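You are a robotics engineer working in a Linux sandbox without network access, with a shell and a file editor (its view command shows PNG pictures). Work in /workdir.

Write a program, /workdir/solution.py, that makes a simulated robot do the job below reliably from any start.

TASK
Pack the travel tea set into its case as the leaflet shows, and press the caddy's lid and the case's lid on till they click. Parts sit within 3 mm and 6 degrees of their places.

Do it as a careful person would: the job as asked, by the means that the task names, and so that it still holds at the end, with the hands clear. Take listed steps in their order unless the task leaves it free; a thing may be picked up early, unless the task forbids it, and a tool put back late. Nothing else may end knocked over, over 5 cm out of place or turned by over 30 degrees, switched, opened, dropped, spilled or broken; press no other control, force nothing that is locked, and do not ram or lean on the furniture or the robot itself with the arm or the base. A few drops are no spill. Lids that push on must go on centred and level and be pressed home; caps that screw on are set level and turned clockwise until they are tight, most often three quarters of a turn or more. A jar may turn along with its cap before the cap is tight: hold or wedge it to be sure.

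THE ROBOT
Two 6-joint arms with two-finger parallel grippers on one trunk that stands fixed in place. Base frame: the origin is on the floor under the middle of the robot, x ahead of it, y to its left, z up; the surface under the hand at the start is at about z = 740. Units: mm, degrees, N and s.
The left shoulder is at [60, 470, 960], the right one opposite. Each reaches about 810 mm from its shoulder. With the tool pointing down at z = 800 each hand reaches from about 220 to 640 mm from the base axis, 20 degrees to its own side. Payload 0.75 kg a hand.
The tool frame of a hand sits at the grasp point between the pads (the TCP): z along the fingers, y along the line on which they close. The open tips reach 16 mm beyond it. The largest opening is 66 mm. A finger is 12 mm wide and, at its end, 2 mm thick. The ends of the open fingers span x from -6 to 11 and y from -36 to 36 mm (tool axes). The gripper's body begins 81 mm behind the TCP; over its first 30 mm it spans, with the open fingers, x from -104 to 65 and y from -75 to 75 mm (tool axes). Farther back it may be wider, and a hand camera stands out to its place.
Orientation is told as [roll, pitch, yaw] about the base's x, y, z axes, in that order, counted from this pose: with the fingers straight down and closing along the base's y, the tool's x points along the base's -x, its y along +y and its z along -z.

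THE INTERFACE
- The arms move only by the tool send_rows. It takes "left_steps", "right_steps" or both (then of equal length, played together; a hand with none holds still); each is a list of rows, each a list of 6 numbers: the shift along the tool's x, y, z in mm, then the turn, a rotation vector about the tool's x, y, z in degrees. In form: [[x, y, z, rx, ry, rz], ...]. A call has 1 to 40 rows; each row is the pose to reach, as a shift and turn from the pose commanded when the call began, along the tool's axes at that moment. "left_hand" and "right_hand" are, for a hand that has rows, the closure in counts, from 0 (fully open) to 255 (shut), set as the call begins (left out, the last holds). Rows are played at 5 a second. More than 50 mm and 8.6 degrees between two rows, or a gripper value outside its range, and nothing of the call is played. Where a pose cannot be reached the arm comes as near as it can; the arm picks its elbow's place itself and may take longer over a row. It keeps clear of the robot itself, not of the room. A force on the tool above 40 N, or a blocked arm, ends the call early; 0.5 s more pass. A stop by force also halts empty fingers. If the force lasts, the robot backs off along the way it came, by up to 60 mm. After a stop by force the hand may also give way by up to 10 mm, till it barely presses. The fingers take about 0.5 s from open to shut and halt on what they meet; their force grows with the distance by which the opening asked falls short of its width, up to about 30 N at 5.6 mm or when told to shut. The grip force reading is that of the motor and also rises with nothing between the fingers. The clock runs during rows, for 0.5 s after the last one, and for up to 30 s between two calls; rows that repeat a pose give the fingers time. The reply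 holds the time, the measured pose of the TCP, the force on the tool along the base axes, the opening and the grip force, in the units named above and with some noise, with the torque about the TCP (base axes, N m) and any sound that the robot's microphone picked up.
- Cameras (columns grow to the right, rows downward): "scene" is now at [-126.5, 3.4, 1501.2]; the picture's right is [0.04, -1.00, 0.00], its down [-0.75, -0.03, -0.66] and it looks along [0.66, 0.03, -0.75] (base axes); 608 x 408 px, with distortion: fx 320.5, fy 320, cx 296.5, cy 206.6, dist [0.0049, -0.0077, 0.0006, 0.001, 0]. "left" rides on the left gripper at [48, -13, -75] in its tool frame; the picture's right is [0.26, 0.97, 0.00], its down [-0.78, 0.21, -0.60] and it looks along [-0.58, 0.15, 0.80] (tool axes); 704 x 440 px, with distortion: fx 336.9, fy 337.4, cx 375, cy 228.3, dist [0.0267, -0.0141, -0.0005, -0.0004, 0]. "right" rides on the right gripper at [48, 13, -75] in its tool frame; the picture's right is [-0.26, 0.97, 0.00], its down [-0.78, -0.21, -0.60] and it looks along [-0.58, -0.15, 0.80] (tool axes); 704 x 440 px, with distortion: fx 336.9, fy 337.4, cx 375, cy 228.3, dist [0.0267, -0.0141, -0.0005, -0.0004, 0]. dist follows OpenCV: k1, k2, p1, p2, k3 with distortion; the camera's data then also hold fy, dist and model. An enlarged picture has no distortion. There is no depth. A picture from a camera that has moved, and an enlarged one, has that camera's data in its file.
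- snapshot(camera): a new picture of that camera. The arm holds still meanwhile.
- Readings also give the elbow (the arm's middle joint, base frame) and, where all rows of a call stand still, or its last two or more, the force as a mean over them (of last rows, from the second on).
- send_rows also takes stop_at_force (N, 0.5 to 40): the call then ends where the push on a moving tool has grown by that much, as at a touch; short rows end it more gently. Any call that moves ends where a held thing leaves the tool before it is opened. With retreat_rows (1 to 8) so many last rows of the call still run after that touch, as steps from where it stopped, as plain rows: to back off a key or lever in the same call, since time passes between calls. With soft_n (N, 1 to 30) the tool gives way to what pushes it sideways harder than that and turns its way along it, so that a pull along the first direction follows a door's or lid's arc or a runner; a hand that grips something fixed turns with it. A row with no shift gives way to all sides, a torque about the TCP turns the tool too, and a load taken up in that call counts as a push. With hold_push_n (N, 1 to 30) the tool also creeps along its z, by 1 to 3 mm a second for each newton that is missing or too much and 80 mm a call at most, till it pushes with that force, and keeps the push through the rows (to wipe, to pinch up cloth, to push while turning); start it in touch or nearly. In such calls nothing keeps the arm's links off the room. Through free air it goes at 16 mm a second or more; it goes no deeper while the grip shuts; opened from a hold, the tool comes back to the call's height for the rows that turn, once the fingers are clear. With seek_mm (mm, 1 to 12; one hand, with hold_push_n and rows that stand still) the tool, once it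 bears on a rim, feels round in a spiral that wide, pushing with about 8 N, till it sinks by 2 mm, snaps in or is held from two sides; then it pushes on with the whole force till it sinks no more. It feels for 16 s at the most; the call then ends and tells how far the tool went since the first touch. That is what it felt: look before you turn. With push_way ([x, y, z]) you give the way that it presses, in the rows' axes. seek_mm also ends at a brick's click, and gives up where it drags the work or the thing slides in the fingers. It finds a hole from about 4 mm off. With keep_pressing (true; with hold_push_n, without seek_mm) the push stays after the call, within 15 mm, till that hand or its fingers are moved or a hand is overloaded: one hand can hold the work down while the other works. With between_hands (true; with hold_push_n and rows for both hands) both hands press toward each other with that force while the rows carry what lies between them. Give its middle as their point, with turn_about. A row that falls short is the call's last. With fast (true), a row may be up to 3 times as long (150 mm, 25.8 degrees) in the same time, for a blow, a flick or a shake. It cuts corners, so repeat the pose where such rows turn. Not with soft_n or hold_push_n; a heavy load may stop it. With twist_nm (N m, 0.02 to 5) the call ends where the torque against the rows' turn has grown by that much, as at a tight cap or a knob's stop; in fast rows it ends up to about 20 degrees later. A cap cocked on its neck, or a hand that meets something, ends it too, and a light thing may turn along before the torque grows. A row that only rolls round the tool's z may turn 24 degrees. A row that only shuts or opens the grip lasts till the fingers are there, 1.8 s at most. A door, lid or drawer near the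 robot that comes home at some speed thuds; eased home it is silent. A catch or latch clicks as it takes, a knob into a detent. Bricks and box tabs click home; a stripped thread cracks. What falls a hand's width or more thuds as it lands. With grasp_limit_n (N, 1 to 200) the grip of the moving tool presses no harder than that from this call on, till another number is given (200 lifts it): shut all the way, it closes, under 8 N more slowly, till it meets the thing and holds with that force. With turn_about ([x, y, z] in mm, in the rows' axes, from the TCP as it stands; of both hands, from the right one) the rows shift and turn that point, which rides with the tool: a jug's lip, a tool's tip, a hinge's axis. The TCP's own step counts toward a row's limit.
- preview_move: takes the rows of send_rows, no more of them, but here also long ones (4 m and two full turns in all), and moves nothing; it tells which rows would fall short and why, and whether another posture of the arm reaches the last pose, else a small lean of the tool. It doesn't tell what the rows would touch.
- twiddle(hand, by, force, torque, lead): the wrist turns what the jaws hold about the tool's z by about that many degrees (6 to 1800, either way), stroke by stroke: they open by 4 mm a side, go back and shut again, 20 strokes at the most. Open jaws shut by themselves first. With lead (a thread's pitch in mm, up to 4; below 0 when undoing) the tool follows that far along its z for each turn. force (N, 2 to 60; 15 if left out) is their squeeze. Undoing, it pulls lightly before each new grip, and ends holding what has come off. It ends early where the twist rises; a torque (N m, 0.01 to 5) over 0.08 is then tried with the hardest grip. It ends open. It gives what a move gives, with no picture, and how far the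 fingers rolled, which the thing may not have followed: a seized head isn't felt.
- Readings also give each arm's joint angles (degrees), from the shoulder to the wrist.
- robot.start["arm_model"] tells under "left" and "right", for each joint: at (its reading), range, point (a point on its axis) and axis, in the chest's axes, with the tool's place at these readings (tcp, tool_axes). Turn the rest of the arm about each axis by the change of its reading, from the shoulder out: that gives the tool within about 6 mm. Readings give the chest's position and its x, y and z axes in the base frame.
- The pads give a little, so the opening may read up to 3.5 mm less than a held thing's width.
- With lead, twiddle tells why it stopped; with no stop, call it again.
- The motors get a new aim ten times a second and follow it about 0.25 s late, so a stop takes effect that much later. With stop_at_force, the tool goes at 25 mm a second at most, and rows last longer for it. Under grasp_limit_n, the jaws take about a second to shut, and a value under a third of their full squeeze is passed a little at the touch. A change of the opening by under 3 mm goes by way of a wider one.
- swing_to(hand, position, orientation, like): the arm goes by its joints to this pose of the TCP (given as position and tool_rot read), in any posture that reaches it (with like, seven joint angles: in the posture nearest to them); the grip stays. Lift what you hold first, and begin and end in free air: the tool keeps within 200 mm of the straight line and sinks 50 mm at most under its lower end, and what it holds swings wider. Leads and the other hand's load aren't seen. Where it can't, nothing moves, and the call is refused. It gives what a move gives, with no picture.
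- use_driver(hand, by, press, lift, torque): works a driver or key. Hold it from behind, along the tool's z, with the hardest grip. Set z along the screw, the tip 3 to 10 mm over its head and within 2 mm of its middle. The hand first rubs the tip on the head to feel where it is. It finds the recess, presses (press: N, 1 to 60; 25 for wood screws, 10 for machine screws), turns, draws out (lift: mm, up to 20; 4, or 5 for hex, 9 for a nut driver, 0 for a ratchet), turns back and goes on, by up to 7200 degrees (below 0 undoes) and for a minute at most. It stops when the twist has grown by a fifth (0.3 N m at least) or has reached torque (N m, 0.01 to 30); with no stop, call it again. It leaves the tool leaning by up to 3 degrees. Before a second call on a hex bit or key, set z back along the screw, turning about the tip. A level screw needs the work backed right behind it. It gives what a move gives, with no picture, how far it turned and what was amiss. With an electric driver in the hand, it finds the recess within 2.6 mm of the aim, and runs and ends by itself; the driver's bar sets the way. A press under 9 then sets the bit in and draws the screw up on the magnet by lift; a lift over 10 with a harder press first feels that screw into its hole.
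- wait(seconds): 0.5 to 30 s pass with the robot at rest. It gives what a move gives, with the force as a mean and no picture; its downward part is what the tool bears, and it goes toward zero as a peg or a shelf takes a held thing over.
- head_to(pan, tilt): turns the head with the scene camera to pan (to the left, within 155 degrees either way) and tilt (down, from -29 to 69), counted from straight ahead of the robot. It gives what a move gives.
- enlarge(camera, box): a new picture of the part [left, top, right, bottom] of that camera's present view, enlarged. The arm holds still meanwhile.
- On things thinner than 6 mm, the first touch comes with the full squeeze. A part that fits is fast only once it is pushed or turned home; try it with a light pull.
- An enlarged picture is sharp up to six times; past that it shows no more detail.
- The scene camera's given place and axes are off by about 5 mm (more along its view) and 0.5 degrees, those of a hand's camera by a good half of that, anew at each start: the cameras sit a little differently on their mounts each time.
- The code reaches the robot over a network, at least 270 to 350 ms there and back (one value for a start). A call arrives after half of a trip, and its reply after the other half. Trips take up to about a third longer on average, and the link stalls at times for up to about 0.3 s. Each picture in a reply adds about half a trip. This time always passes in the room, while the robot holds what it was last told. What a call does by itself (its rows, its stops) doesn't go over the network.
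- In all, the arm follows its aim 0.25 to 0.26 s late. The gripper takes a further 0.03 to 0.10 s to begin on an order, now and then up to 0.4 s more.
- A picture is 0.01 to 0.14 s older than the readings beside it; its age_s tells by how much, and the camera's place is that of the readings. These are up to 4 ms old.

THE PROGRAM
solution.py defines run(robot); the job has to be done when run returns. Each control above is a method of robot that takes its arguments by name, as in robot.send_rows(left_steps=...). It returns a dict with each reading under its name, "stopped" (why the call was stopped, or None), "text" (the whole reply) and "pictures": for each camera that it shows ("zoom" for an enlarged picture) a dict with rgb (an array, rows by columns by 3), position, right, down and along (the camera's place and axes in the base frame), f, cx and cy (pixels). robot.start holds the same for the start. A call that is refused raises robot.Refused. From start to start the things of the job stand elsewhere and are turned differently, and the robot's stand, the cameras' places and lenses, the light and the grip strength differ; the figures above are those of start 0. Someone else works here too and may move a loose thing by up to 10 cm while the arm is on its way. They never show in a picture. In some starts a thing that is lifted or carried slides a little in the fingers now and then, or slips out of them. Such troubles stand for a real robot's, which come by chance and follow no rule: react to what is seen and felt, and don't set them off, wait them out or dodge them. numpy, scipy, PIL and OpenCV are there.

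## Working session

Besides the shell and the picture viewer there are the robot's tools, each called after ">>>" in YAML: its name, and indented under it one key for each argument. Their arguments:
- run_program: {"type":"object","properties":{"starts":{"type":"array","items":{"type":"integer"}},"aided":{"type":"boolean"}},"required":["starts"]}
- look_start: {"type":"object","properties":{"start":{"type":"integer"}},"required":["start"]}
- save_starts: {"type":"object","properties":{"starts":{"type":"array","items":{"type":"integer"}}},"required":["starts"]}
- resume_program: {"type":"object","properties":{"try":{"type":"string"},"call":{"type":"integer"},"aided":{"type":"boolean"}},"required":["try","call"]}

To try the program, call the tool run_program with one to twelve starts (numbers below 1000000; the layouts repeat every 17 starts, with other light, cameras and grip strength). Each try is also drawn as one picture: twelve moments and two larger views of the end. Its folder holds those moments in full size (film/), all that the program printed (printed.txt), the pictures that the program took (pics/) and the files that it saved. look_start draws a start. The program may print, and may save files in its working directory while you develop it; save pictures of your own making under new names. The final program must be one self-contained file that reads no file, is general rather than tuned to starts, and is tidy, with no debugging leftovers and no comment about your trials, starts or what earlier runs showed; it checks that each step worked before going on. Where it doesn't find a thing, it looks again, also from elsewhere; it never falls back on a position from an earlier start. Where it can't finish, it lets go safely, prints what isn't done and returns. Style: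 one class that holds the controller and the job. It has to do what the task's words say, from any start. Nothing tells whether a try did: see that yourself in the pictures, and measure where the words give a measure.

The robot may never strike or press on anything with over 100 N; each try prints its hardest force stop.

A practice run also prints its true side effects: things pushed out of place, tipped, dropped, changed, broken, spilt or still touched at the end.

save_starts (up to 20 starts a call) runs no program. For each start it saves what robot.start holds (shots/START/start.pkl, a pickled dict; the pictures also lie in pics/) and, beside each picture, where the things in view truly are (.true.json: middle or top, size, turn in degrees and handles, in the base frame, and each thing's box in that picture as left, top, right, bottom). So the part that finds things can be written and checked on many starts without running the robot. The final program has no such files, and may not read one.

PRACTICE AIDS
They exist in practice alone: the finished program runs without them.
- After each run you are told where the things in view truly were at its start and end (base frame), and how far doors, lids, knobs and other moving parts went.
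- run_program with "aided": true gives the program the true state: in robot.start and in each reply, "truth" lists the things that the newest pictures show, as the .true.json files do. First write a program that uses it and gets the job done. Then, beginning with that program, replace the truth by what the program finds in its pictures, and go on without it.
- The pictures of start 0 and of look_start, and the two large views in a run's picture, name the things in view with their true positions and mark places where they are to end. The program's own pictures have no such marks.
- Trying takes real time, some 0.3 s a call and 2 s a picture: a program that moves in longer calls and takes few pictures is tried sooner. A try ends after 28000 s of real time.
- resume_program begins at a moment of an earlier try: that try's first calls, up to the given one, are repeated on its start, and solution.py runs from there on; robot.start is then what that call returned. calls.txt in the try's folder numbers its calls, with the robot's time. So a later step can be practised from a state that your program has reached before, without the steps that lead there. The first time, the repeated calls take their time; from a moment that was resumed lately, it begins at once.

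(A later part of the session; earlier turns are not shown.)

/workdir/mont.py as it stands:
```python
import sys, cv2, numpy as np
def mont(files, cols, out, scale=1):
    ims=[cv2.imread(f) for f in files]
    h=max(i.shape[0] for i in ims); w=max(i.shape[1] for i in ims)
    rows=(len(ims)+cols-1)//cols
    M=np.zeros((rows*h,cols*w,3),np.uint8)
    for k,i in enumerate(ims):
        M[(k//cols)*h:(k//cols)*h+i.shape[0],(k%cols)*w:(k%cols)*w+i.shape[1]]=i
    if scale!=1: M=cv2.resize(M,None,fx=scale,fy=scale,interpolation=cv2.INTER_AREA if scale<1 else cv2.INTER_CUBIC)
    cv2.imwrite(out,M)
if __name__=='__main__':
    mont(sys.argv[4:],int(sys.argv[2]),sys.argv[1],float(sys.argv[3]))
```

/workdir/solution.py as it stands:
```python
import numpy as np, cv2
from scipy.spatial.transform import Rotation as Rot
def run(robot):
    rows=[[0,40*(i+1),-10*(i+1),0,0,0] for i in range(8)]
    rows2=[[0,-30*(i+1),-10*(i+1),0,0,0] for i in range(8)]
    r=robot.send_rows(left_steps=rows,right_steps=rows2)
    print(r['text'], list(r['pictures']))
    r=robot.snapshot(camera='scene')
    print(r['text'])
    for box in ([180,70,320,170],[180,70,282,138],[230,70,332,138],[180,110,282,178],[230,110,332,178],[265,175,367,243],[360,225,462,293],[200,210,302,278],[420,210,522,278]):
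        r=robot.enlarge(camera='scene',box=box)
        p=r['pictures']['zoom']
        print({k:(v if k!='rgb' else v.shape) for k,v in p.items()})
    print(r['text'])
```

```bash
cd /workdir; ls -R runs/002_start0; cat runs/002_start0/calls.txt; head -30 runs/002_start0/printed.txt; P=runs/002_start0/pics; python3 mont.py v/a.png 2 1.5 $(ls $P/*zoom*.png | sed -n 2,5p); python3 mont.py v/b.png 2 1.5 $(ls $P/*zoom*.png | sed -n 6,9p)
```

```text
runs/002_start0:
calls.txt
film
film.png
pics
printed.txt
solution.py

runs/002_start0/film:
00_0s.png
01_0s.png
02_0s.png
03_3s.png
04_3s.png
05_3s.png
06_3s.png
07_3s.png
08_3s.png
09_7s.png
10_7s.png
11_7s.png

runs/002_start0/pics:
000_left.json
000_left.png
000_right.json
000_right.png
000_scene.json
000_scene.png
002_scene.json
002_scene.png
003_zoom.json
003_zoom.png
004_zoom.json
004_zoom.png
005_zoom.json
005_zoom.png
006_zoom.json
006_zoom.png
007_zoom.json
007_zoom.png
008_zoom.json
008_zoom.png
009_zoom.json
009_zoom.png
010_zoom.json
010_zoom.png
011_zoom.json
011_zoom.png
1 2.3 s send_rows
2 2.6 s snapshot
3 3.0 s enlarge
4 3.5 s enlarge
5 3.9 s enlarge
6 4.4 s enlarge
7 4.8 s enlarge
8 5.2 s enlarge
9 5.7 s enlarge
10 6.1 s enlarge
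11 6.6 s enlarge
time: 2.3
left_position: [337.8, 432.5, 1071.9]
left_tool_rot: [-0.1, 1.4, -0.2]
left_wrist_force: [3.7, -0.6, -1.4]
left_ft_torque: [-0.06, -0.22, 0.01]
left_gripper_width: 66.0
left_gripper_force: 0.0
left_joint angles: [7.5, -14.0, 0.0, 102.8, 0.3, 92.5, 7.3]
left_elbow: [45.1, 470.9, 1265.0]
right_position: [412.3, -468.8, 1064.8]
right_tool_rot: [-0.1, 1.9, 0.1]
right_wrist_force: [1.9, 0.9, -4.4]
right_ft_torque: [-0.03, -0.2, -0.06]
right_gripper_width: 66.0
right_gripper_force: 0.1
right_joint angles: [0.2, -0.1, 0.0, 89.3, 0.0, 92.7, 0.1]
right_elbow: [119.1, -469.5, 1261.8]
left joints allow a turn about the tool's z of: [180.0, -160.0]
right joints allow a turn about the tool's z of: [170.0, -170.0]
chest position: [0.0, 0.1, 959.9]
chest axes: [[1.0, 0.0, 0.0], [0.0, 1.0, 0.0], [0.0, 0.0, 1.0]]
head pan, tilt: [2.4, 48.7] []
taken
{'position': array([-126.5,    3.4, 1501.2]), 'right': array([ 0.0422, -0.9991,  0.    ]), 'down': array([-0.7506, -0.0317, -0.66  ]), 'along': array([ 0.6594,  0.0278, -0.7513]), 'f': 1308.7, 'cx': 494.1, 'cy': 559.2, 'age_s': 0.029, 'rgb': (410, 608, 3)}
{'position': array([-126.5,    3.4, 1501.2]), 'right': array([ 0.0422, -0.9991,  0.    ]), 'down': array([-0.7506, -0.0317, -0.66  ]), 'along': array([ 0.6594,  0.0278, -0.7513]), 'f': 1908.2, 'cx': 694.4, 'cy': 816.9, 'age_s': 0.028, 'rgb': (410, 608, 3)}
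{'position': array([-126.5,    3.4, 1501.2]), 'right': array([ 0.0422, -0.9991,  0.    ]), 'down': array([-0.7506, -0.0317, -0.66  ]), 'along': array([ 0.6594,  0.0278, -0.7513]), 'f': 1908.2, 'cx': 396.5, 'cy': 816.6, 'age_s': 0.023, 'rgb': (410, 608, 3)}
{'position': array([-126.5,    3.4, 1501.2]), 'right': array([ 0.0422, -0.9991,  0.    ]), 'down': array([-0.7506, -0.0317, -0.66  ]), 'along': array([ 0.6594,  0.0278, -0.7513]), 'f': 1909.7, 'cx': 694.5, 'cy': 578.5, 'age_s': 0.041, 'rgb': (410, 608, 3)}
{'position': array([-126.5,    3.4, 1501.2]), 'right': array([ 0.0422, -0.9991,  0.    ]), 'down': array([-0.7506, -0.0317, -0.66  ]), 'along': array([ 0.6594,  0.0278, -0.7513]), 'f': 1909.7, 'cx': 396.4, 'cy': 578.3, 'age_s': 0.03, 'rgb': (410, 608, 3)}
{'position': array([-126.5,    3.4, 1501.2]), 'right': array([ 0.0422, -0.9991,  0.    ]), 'down': array([-0.7506, -0.0317, -0.66  ]), 'along': array([ 0.6594,  0.0278, -0.7513]), 'f': 1911.2, 'cx': 188.0, 'cy': 190.1, 'age_s': 0.028, 'rgb': (410, 608, 3)}
{'position': array([-126.5,    3.4, 1501.2]), 'right': array([ 0.0422, -0.9991,  0.    ]), 'down': array([-0.7506, -0.0317, -0.66  ]), 'along': array([ 0.6594,  0.0278, -0.7513]), 'f': 1915.8, 'cx': -379.1, 'cy': -108.4, 'age_s': 0.043, 'rgb': (410, 608, 3)}
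```

View /workdir/v/a.png

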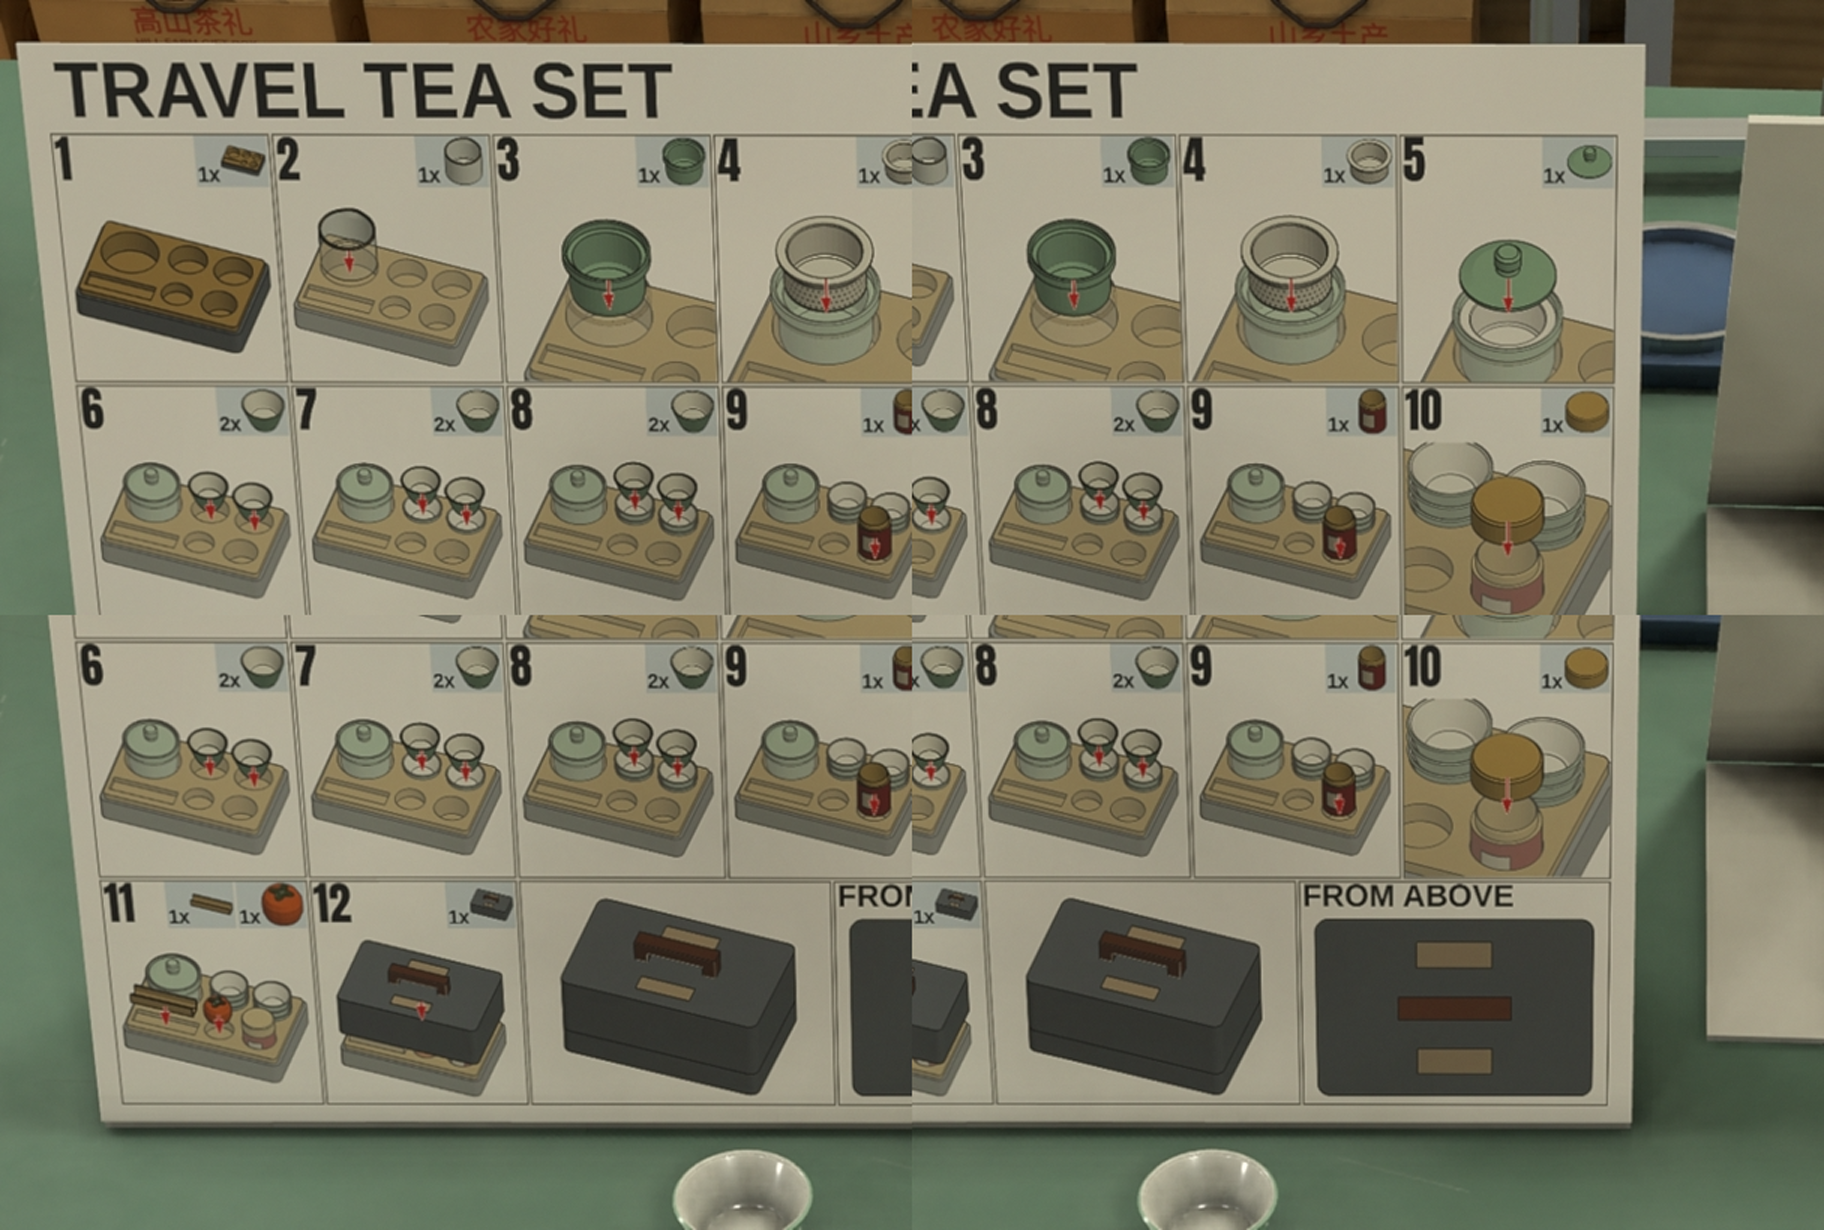

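View /workdir/v/b.png

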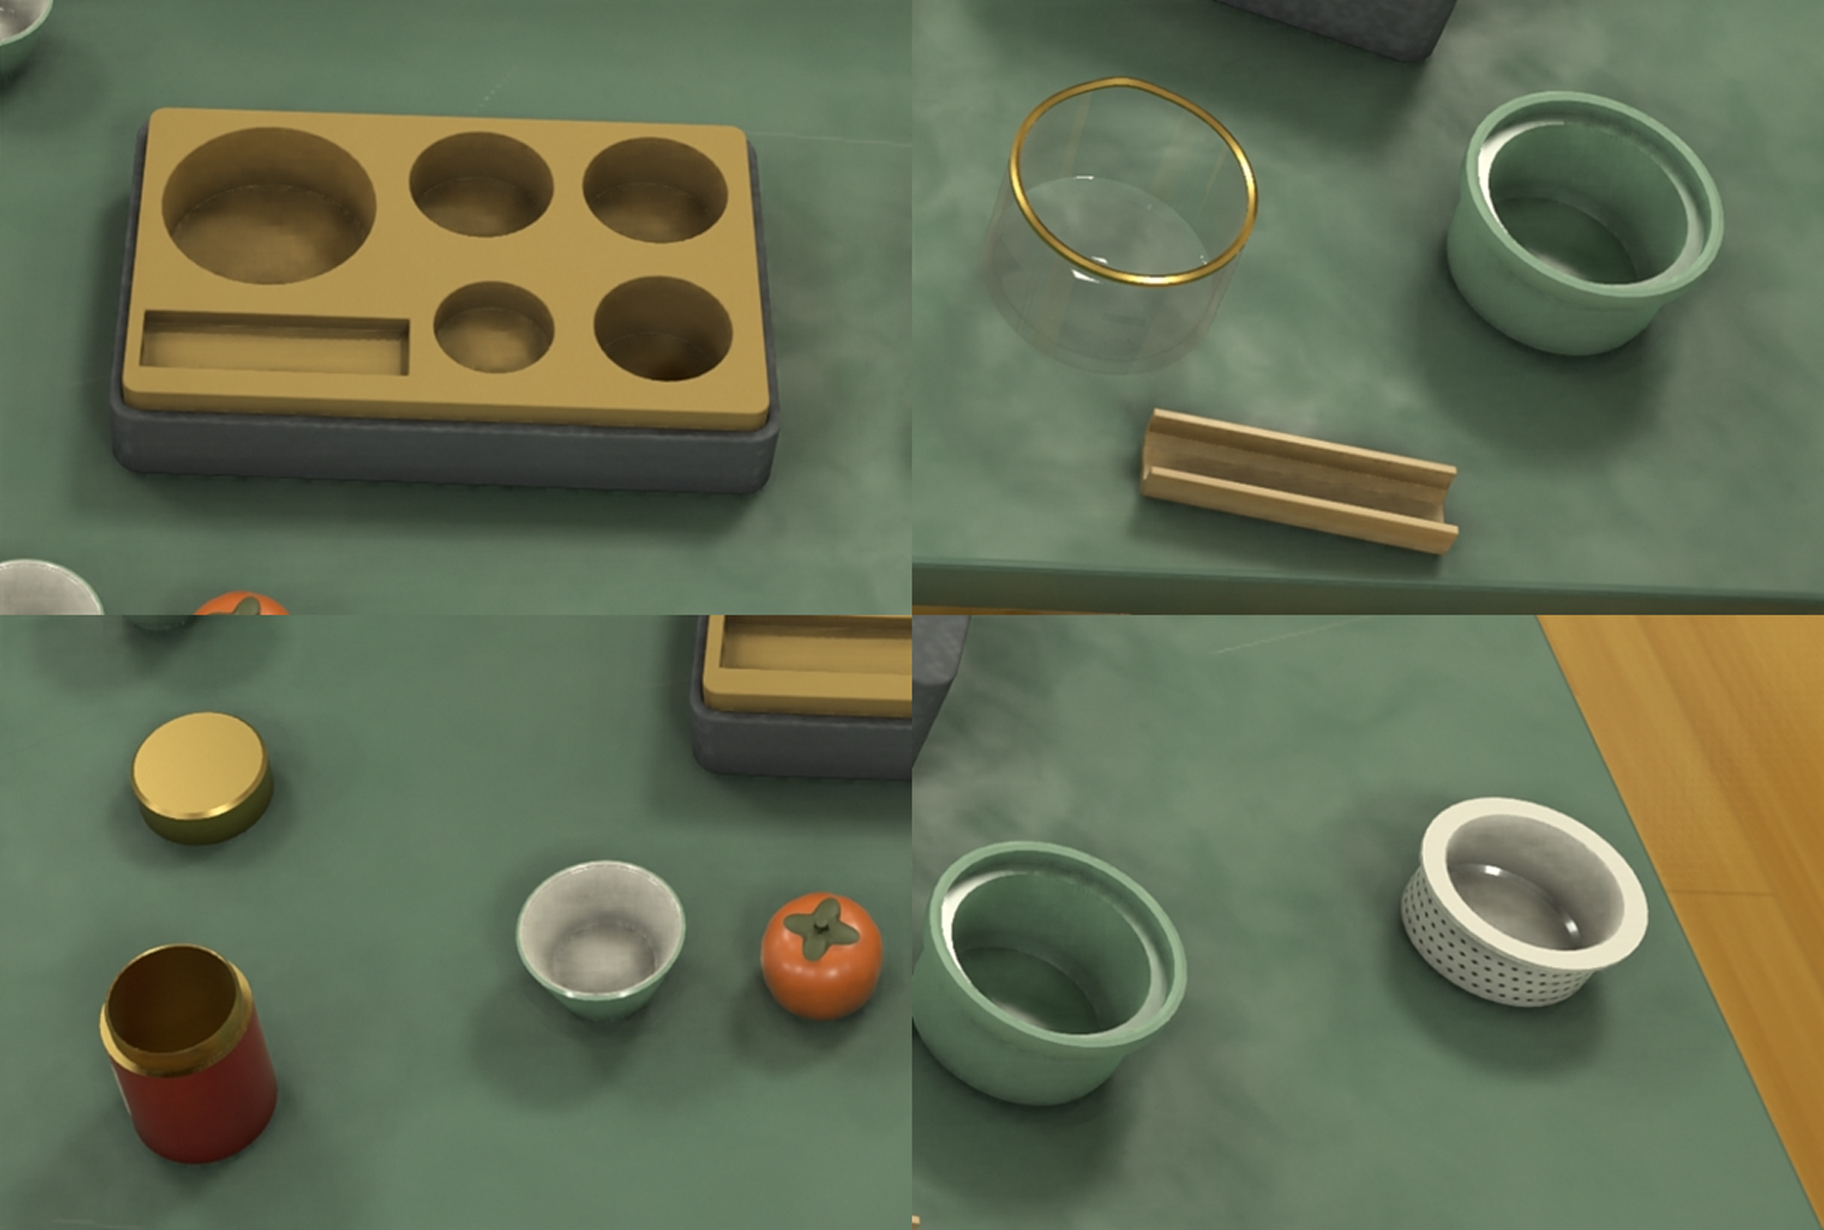

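View /workdir/runs/002_start0/film.png

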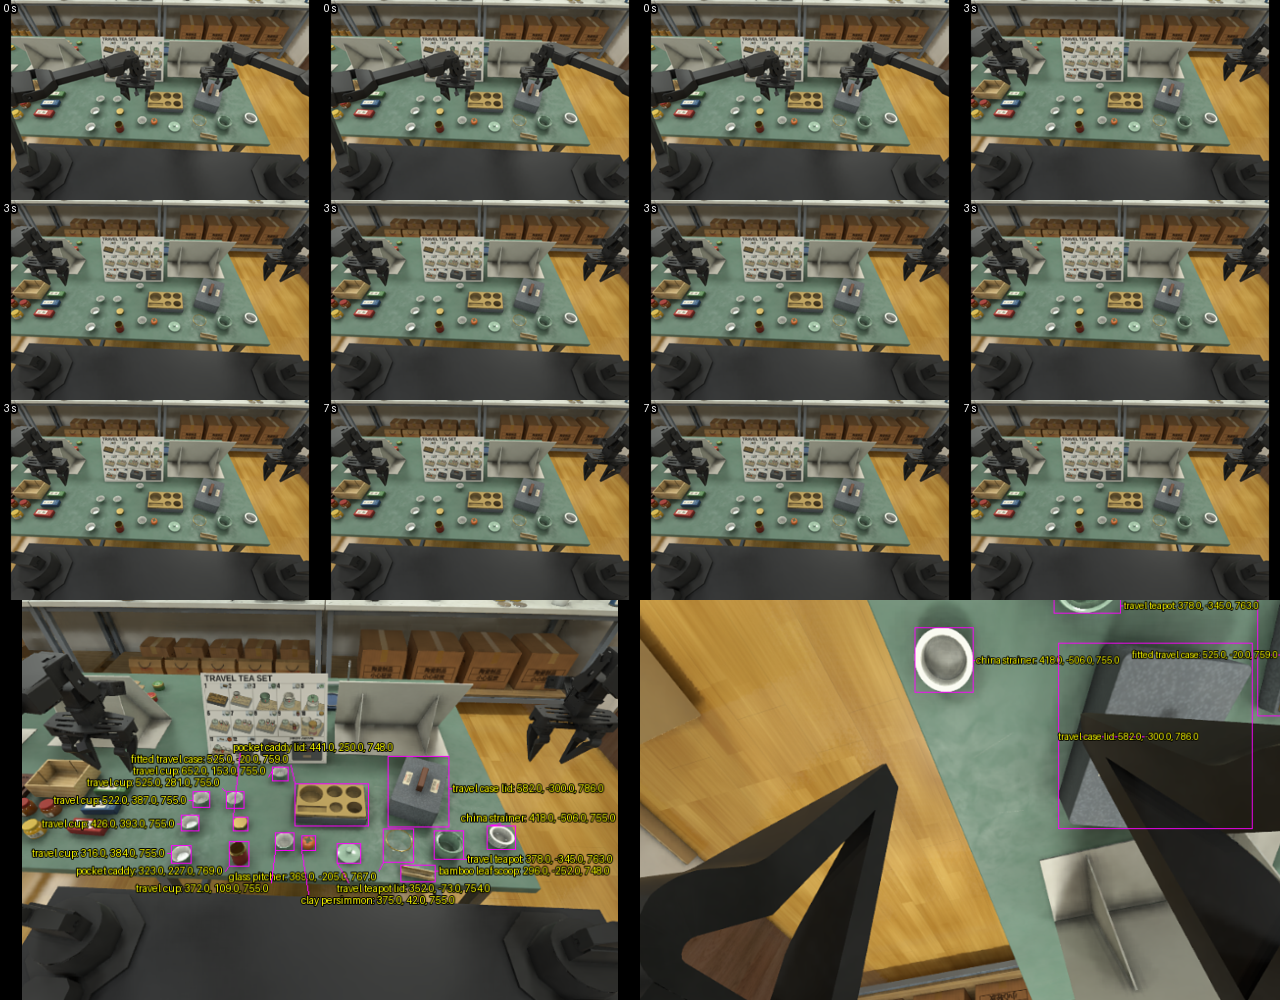

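```bash
cd /workdir
cat > dev.py <<'E'
import json, cv2, numpy as np, glob, pickle
def load(path):
    path=path.rsplit('.',1)[0] if path.endswith(('.png','.json')) else path
    d=json.load(open(path+'.json'))
    for k in ('position','right','down','along','dist'):
        if k in d: d[k]=np.array(d[k],float)
    d['rgb']=cv2.imread(path+'.png')[:,:,::-1].copy()
    return d
def proj(p,X):
    R=np.array([p['right'],p['down'],p['along']]); Y=(X-p['position'])@R.T
    return np.stack([p['f']*Y[...,0]/Y[...,2]+p['cx'],p.get('fy',p['f'])*Y[...,1]/Y[...,2]+p['cy']],-1)
E
python3 - <<'E'
from dev import *
p=load('runs/002_start0/pics/008_zoom')
s=6
u,v=np.meshgrid(np.arange(-130*s,130*s)/s,np.arange(-85*s,115*s)/s)
X=np.stack([525-v,-20-u,np.full_like(u,778)],-1)
m=proj(p,X).astype(np.float32)
im=cv2.remap(p['rgb'],m[...,0],m[...,1],cv2.INTER_CUBIC)[:,:,::-1].copy()
for k in range(-130,130,10):
    cv2.line(im,((k+130)*s,0),((k+130)*s,12),(0,0,255),1); cv2.putText(im,str(k),((k+130)*s-12,26),0,.4,(0,0,255))
cv2.imwrite('v/a.png',im)
g=im.astype(np.float32).sum(2); g=cv2.GaussianBlur(g,(0,0),1.5)
from scipy.ndimage import map_coordinates
for c in [(-65,-25,37),(10,-32,25),(70,-32,25),(15,33,20),(70,33,23)]:
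    c=np.array(c,float)
    for it in range(4):
        a=np.linspace(0,2*np.pi,120,endpoint=False); r=c[2]+np.arange(-6,6,.05)/(it+1)
        P=map_coordinates(g,[(c[1]+85+np.sin(a)[:,None]*r)*s,(c[0]+130+np.cos(a)[:,None]*r)*s],order=1)
        rr=r[np.gradient(P,axis=1).argmax(1)]
        k=np.linalg.lstsq(np.c_[np.cos(a),np.sin(a),np.ones_like(a)],rr,rcond=None)[0]
        c=np.array([c[0]+k[0],c[1]+k[1],k[2]])
    print(c.round(2))
E
```

```text
[-63.41 -24.47  39.18]
[ 16.63 -33.3   25.07]
[ 76.66 -33.1   25.07]
[20.53 31.84 20.08]
[76.57 29.95 22.93]
```

View /workdir/v/a.png

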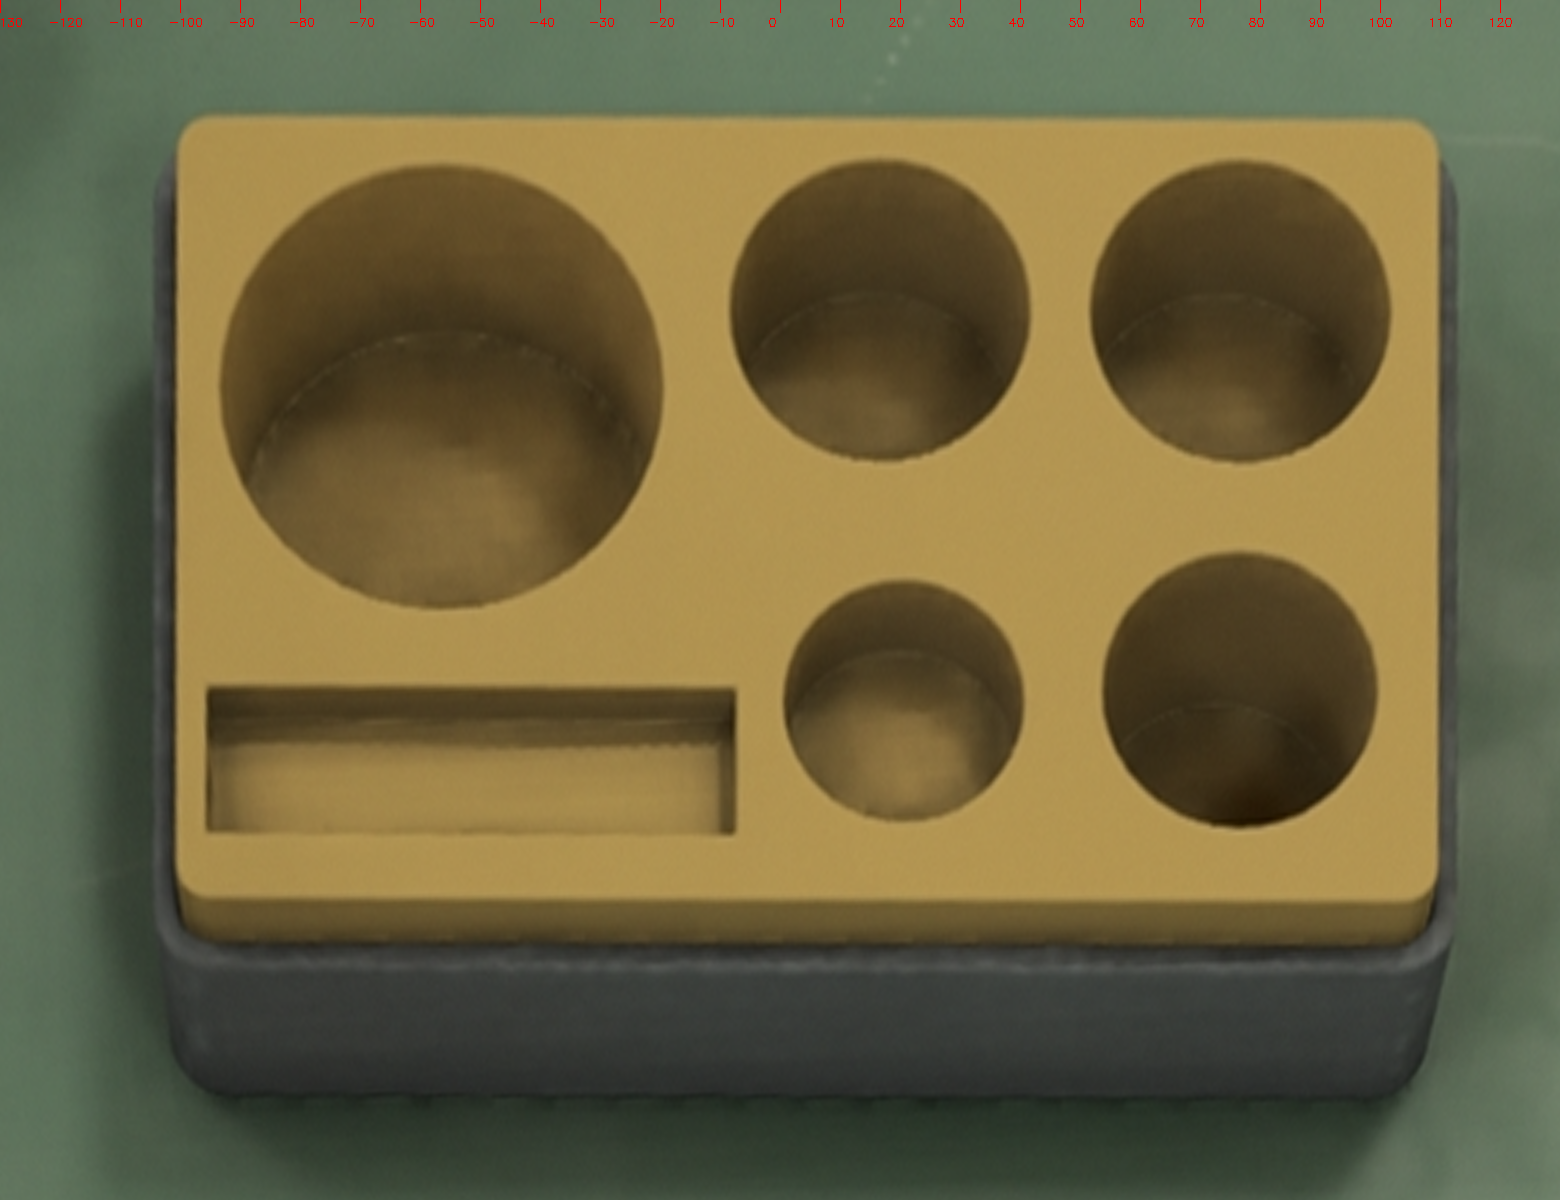

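```bash
cd /workdir
cat > base.py <<'E'
import numpy as np, cv2, pickle, time
from scipy.spatial.transform import Rotation as Rot
R0=np.diag([-1.,1,-1])
def pose(R,p):
    T=np.eye(4); T[:3,:3]=R; T[:3,3]=p; return T
def rpy(a): return Rot.from_euler('xyz',a,degrees=True).as_matrix()@R0
def meas(r,h): return pose(rpy(r[h+'_tool_rot']),r[h+'_position'])
def rv(R): return Rot.from_matrix(R).as_rotvec(degrees=True)
def rm(v): return Rot.from_rotvec(v,degrees=True).as_matrix()
def toolR(yaw,lean=0): return rm([0,0,yaw])@rm([0,-lean,0])@R0
class Dev:
    def __init__(s,robot):
        s.robot=robot; s.r=robot.start; s.cmd={h:meas(s.r,h) for h in('left','right')}; s.log=[]
    def swing(s,h,p,R):
        o=Rot.from_matrix(R@R0).as_euler('xyz',degrees=True)
        s.r=s.robot.swing_to(hand=h,position=list(map(float,p)),orientation=list(map(float,o))); s.cmd[h]=pose(R,p); s.rec('swing',h); return s.r
    def rec(s,what,h,pic=None):
        s.log.append(dict(what=what,h=h,cmd=s.cmd[h].copy(),r={k:v for k,v in s.r.items() if k!='pictures'},pic=pic))
    def rows(s,h,Ts,grip=None,**kw):
        C=np.linalg.inv(s.cmd[h]); rows=[]
        for T in Ts:
            D=C@T; rows.append([float(x) for x in np.r_[D[:3,3],rv(D[:3,:3])]])
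        a={h+'_steps':rows}
        if grip is not None: a[h+'_hand']=int(grip)
        s.r=s.robot.send_rows(**a,**kw); s.cmd[h]=Ts[-1].copy(); s.rec('rows',h); return s.r
    def line(s,A,B,step=35,ang=7):
        d=B[:3,3]-A[:3,3]; w=rv(B[:3,:3]@A[:3,:3].T)
        n=max(1,int(np.ceil(max(np.linalg.norm(d)/step,np.linalg.norm(w)/ang))))
        return [pose(rm(w*k/n)@A[:3,:3],A[:3,3]+d*k/n) for k in range(1,n+1)]
    def go(s,h,p,R,grip=None,hold=1,step=35,**kw):
        T=pose(R,p); return s.rows(h,s.line(s.cmd[h],T,step)+[T]*hold,grip,**kw)
    def err(s,h):
        M=meas(s.r,h); C=s.cmd[h]
        return np.r_[M[:3,3]-C[:3,3],rv(M[:3,:3]@C[:3,:3].T)].round(2)
    def snap(s,cam,h=None):
        p=s.robot.snapshot(camera=cam)['pictures'][cam]; s.rec('snap',h or cam,p); return p
    def zoom(s,cam,box,h):
        p=s.robot.enlarge(camera=cam,box=[int(b) for b in box])['pictures']['zoom']; s.rec('zoom'+cam,h,p); return p
    def zoomat(s,X,h,k=6):
        p=s.robot.start['pictures']['scene']; Y=np.array([p['right'],p['down'],p['along']])@(np.array(X)-p['position'])
        u,v=p['f']*Y[0]/Y[2]+p['cx'],p['f']*Y[1]/Y[2]+p['cy']
        return s.zoom('scene',[u-304/k,v-204/k,u+304/k,v+204/k],h)
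    def save(s): pickle.dump(s.log,open('log.pkl','wb'))
E
cat > exp.py <<'E'
def run(robot):
    d=Dev(robot); t0=time.time()
    print(robot.preview_move(left_steps=[[0,0,0,0,0,0],[-200,-150,100,0,0,0]])['text'])
    print(d.swing('right',[380,-450,1000],toolR(0))['text'], d.err('right'))
    h='left'
    d.swing(h,[400,150,950],toolR(0)); print(d.err(h), d.r['left_joint angles'])
    d.go(h,[400,100,880],toolR(0)); print(d.err(h))
    d.zoomat([400,100,940],h,4)
    d.go(h,[400,100,880],toolR(-90)); print(d.err(h),d.r['left_joint angles'])
    d.zoomat([400,100,940],h,3)
    d.zoomat([400,100,900],h,6)
    d.go(h,[400,100,880],toolR(0),grip=255); print(d.err(h),d.r['left_gripper_width'],d.r['left_gripper_force'])
    d.snap(h)
    for g in (200,128,60,0):
        d.go(h,[400,100,880],toolR(0),grip=g,hold=3); print(g,d.err(h),d.r['left_gripper_width'],d.r['left_gripper_force'])
    print('t',time.time()-t0)
    for ax in range(3):
        print('axis',ax)
        for k in (1,2,3,4,6,8,6,4,3,2,1,0,-1,-2,-4,-6,0):
            p=np.array([400,100,880.]); p[ax]+=k
            d.go(h,p,toolR(0)); print(k,(meas(d.r,h)[:3,3]-[400,100,880]).round(1),d.err(h)[3:],d.r['left_wrist_force'],d.r['left_joint angles'])
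    print('t',time.time()-t0, d.r['time'])
    for i in range(3):
        d.r=robot.wait(seconds=2); print(d.err(h),d.r['left_wrist_force'])
    d.save()
E
cat base.py exp.py > solution.py
```

```text
(no output)
```

>>> run_program:
  starts: [0]

```text
start 0: the program ran to its end; ended at 90 s after 68 calls; force stops 0; side effects: none; picture: runs/003_start0/film.png
truly, at the start (base frame, mm): fitted travel case middle [525.0, -20.0, 759.0], turned -90.0 degrees; glass pitcher middle [369.0, -205.0, 767.0], turned -94.0 degrees; travel teapot middle [378.0, -345.0, 763.0], turned -100.0 degrees; china strainer middle [418.0, -506.0, 755.0], turned -179.0 degrees; travel teapot lid middle [352.0, -73.0, 754.0], turned -162.0 degrees; travel cup middle [652.0, 153.0, 755.0], turned 75.0 degrees; travel cup middle [426.0, 393.0, 755.0], turned -159.0 degrees; travel cup middle [525.0, 281.0, 755.0], turned -41.0 degrees; travel cup middle [372.0, 109.0, 755.0], turned -96.0 degrees; travel cup middle [316.0, 384.0, 755.0], turned -176.0 degrees; travel cup middle [522.0, 387.0, 755.0], turned 65.0 degrees; pocket caddy middle [323.0, 227.0, 769.0], turned -166.0 degrees; clay persimmon middle [375.0, 42.0, 755.0], turned 166.0 degrees; bamboo leaf scoop middle [296.0, -252.0, 748.0], turned -100.0 degrees; pocket caddy lid middle [441.0, 250.0, 748.0], turned -180.0 degrees; travel case lid middle [582.0, -300.0, 786.0], turned 158.0 degrees
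truly, at the end (base frame, mm): fitted travel case middle [525.0, -20.0, 759.0], turned -90.0 degrees; glass pitcher middle [369.0, -205.0, 767.0], turned -94.0 degrees; travel teapot middle [378.0, -345.0, 763.0], turned -100.0 degrees; china strainer middle [418.0, -506.0, 755.0], turned -179.0 degrees; travel teapot lid middle [352.0, -73.0, 754.0], turned -162.0 degrees; travel cup middle [652.0, 153.0, 755.0], turned 75.0 degrees; travel cup middle [426.0, 393.0, 755.0], turned -159.0 degrees; travel cup middle [525.0, 281.0, 755.0], turned -41.0 degrees; travel cup middle [372.0, 109.0, 755.0], turned -96.0 degrees; travel cup middle [316.0, 384.0, 755.0], turned -176.0 degrees; travel cup middle [522.0, 387.0, 755.0], turned 65.0 degrees; pocket caddy middle [323.0, 227.0, 769.0], turned -166.0 degrees; clay persimmon middle [375.0, 42.0, 755.0], turned 166.0 degrees; bamboo leaf scoop middle [296.0, -252.0, 748.0], turned -100.0 degrees; pocket caddy lid middle [441.0, 250.0, 748.0], turned -180.0 degrees; travel case lid middle [582.0, -300.0, 786.0], turned 158.0 degrees
] [-3.9, 5.7, -2.4] [47.2, 35.4, 0.0, 74.9, 0.1, 71.6, 47.1]
-1 [ -2.3   3.8 -12.5] [ 1.2   1.2  -0.11] [-5.1, 7.7, -1.3] [47.3, 35.4, 0.0, 74.6, 0.1, 71.7, 47.2]
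-2 [ -2.2   2.3 -11.4] [ 1.1   1.1  -0.11] [-7.1, 8.5, -2.1] [47.4, 35.4, 0.0, 74.4, 0.1, 71.8, 47.2]
-4 [-1.7 -0.4 -8.2] [ 0.8   0.9  -0.11] [-7.7, 8.6, -1.6] [47.6, 35.5, 0.0, 73.7, 0.1, 72.1, 47.4]
-6 [-0.8 -2.2 -6.5] [ 0.7  0.8 -0.1] [-8.0, 10.1, -0.9] [47.7, 35.6, 0.0, 73.1, 0.1, 72.4, 47.5]
0 [ -3.    0.2 -10.5] [ 1.1   1.1  -0.11] [5.6, -5.2, 1.1] [47.6, 35.6, 0.0, 73.9, 0.1, 72.1, 47.5]
axis 2
1 [ -3.1   0.4 -10.7] [ 1.1   1.1  -0.11] [2.4, -3.6, 0.6] [47.6, 35.6, 0.0, 73.9, 0.1, 72.1, 47.5]
2 [ -3.1   0.6 -10.8] [ 1.1   1.1  -0.01] [2.5, -3.6, -0.1] [47.6, 35.6, 0.0, 74.0, 0.1, 72.1, 47.5]
3 [ -3.1   0.8 -10.8] [ 1.2   1.2  -0.01] [2.4, -3.5, -1.0] [47.6, 35.6, 0.0, 74.0, 0.1, 72.1, 47.4]
4 [ -3.3   1.2 -10.8] [ 1.3   1.2  -0.01] [1.0, -2.7, -1.1] [47.6, 35.6, 0.0, 74.0, 0.1, 72.2, 47.4]
6 [ -4.    2.1 -10.6] [ 1.5   1.5  -0.02] [0.2, -0.7, -3.1] [47.6, 35.6, 0.0, 74.0, 0.1, 72.6, 47.4]
8 [ -4.3   2.6 -10.3] [ 1.6   1.6  -0.02] [-1.9, 2.1, -2.9] [47.5, 35.6, 0.0, 74.0, 0.1, 72.8, 47.4]
6 [ -4.2   2.6 -10.1] [ 1.6   1.6  -0.02] [2.9, -2.3, -0.7] [47.5, 35.5, 0.0, 73.9, 0.1, 72.8, 47.4]
4 [-3.8  2.2 -9.9] [ 1.5   1.4  -0.02] [2.5, -3.4, -0.2] [47.5, 35.5, 0.0, 73.9, 0.1, 72.6, 47.4]
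3 [-3.6  2.1 -9.9] [ 1.4   1.4  -0.02] [0.0, -0.8, 0.0] [47.5, 35.5, 0.0, 74.0, 0.1, 72.6, 47.4]
2 [-3.3  1.9 -9.9] [ 1.3   1.3  -0.01] [0.8, -1.1, 1.1] [47.5, 35.5, 0.0, 74.0, 0.1, 72.4, 47.4]
1 [ -2.9   1.5 -10.3] [ 1.1   1.1  -0.01] [4.8, -5.9, 1.4] [47.5, 35.5, 0.0, 74.0, 0.1, 72.1, 47.4]
0 [ -2.7   1.4 -10.5] [ 1.1   1.1  -0.01] [2.3, -2.6, 1.1] [47.5, 35.5, 0.0, 74.1, 0.1, 72.0, 47.4]
-1 [ -2.7   1.5 -10.6] [ 1.1   1.1  -0.01] [0.6, -2.3, 0.8] [47.5, 35.5, 0.0, 74.1, 0.1, 72.0, 47.4]
-2 [ -2.4   1.3 -10.8] [ 1.    1.   -0.01] [1.2, -1.9, 2.2] [47.5, 35.5, 0.0, 74.1, 0.1, 71.8, 47.4]
-4 [ -1.6   0.7 -11.4] [ 0.8   0.8  -0.01] [3.5, -4.3, 2.4] [47.5, 35.5, 0.0, 74.2, 0.1, 71.5, 47.4]
-6 [ -1.4   0.6 -12. ] [ 0.8   0.8  -0.01] [3.2, -4.1, 3.1] [47.5, 35.5, 0.0, 74.4, 0.1, 71.2, 47.4]
0 [ -2.5   1.9 -12.2] [ 1.1   1.1  -0.01] [-1.6, 0.7, -0.1] [47.4, 35.5, 0.0, 74.4, 0.1, 71.6, 47.4]
t 85.60095119476318 81.7
[-2.30e+00  1.90e+00 -1.21e+01  1.10e+00  1.10e+00 -1.00e-02] [-1.3, 0.8, -0.3]
[ -2.4    2.1  -12.1    1.1    1.1    0.09] [0.5, -1.6, -0.2]
[ -2.5    2.3  -12.2    1.1    1.1    0.09] [1.7, -2.0, -0.9]
```

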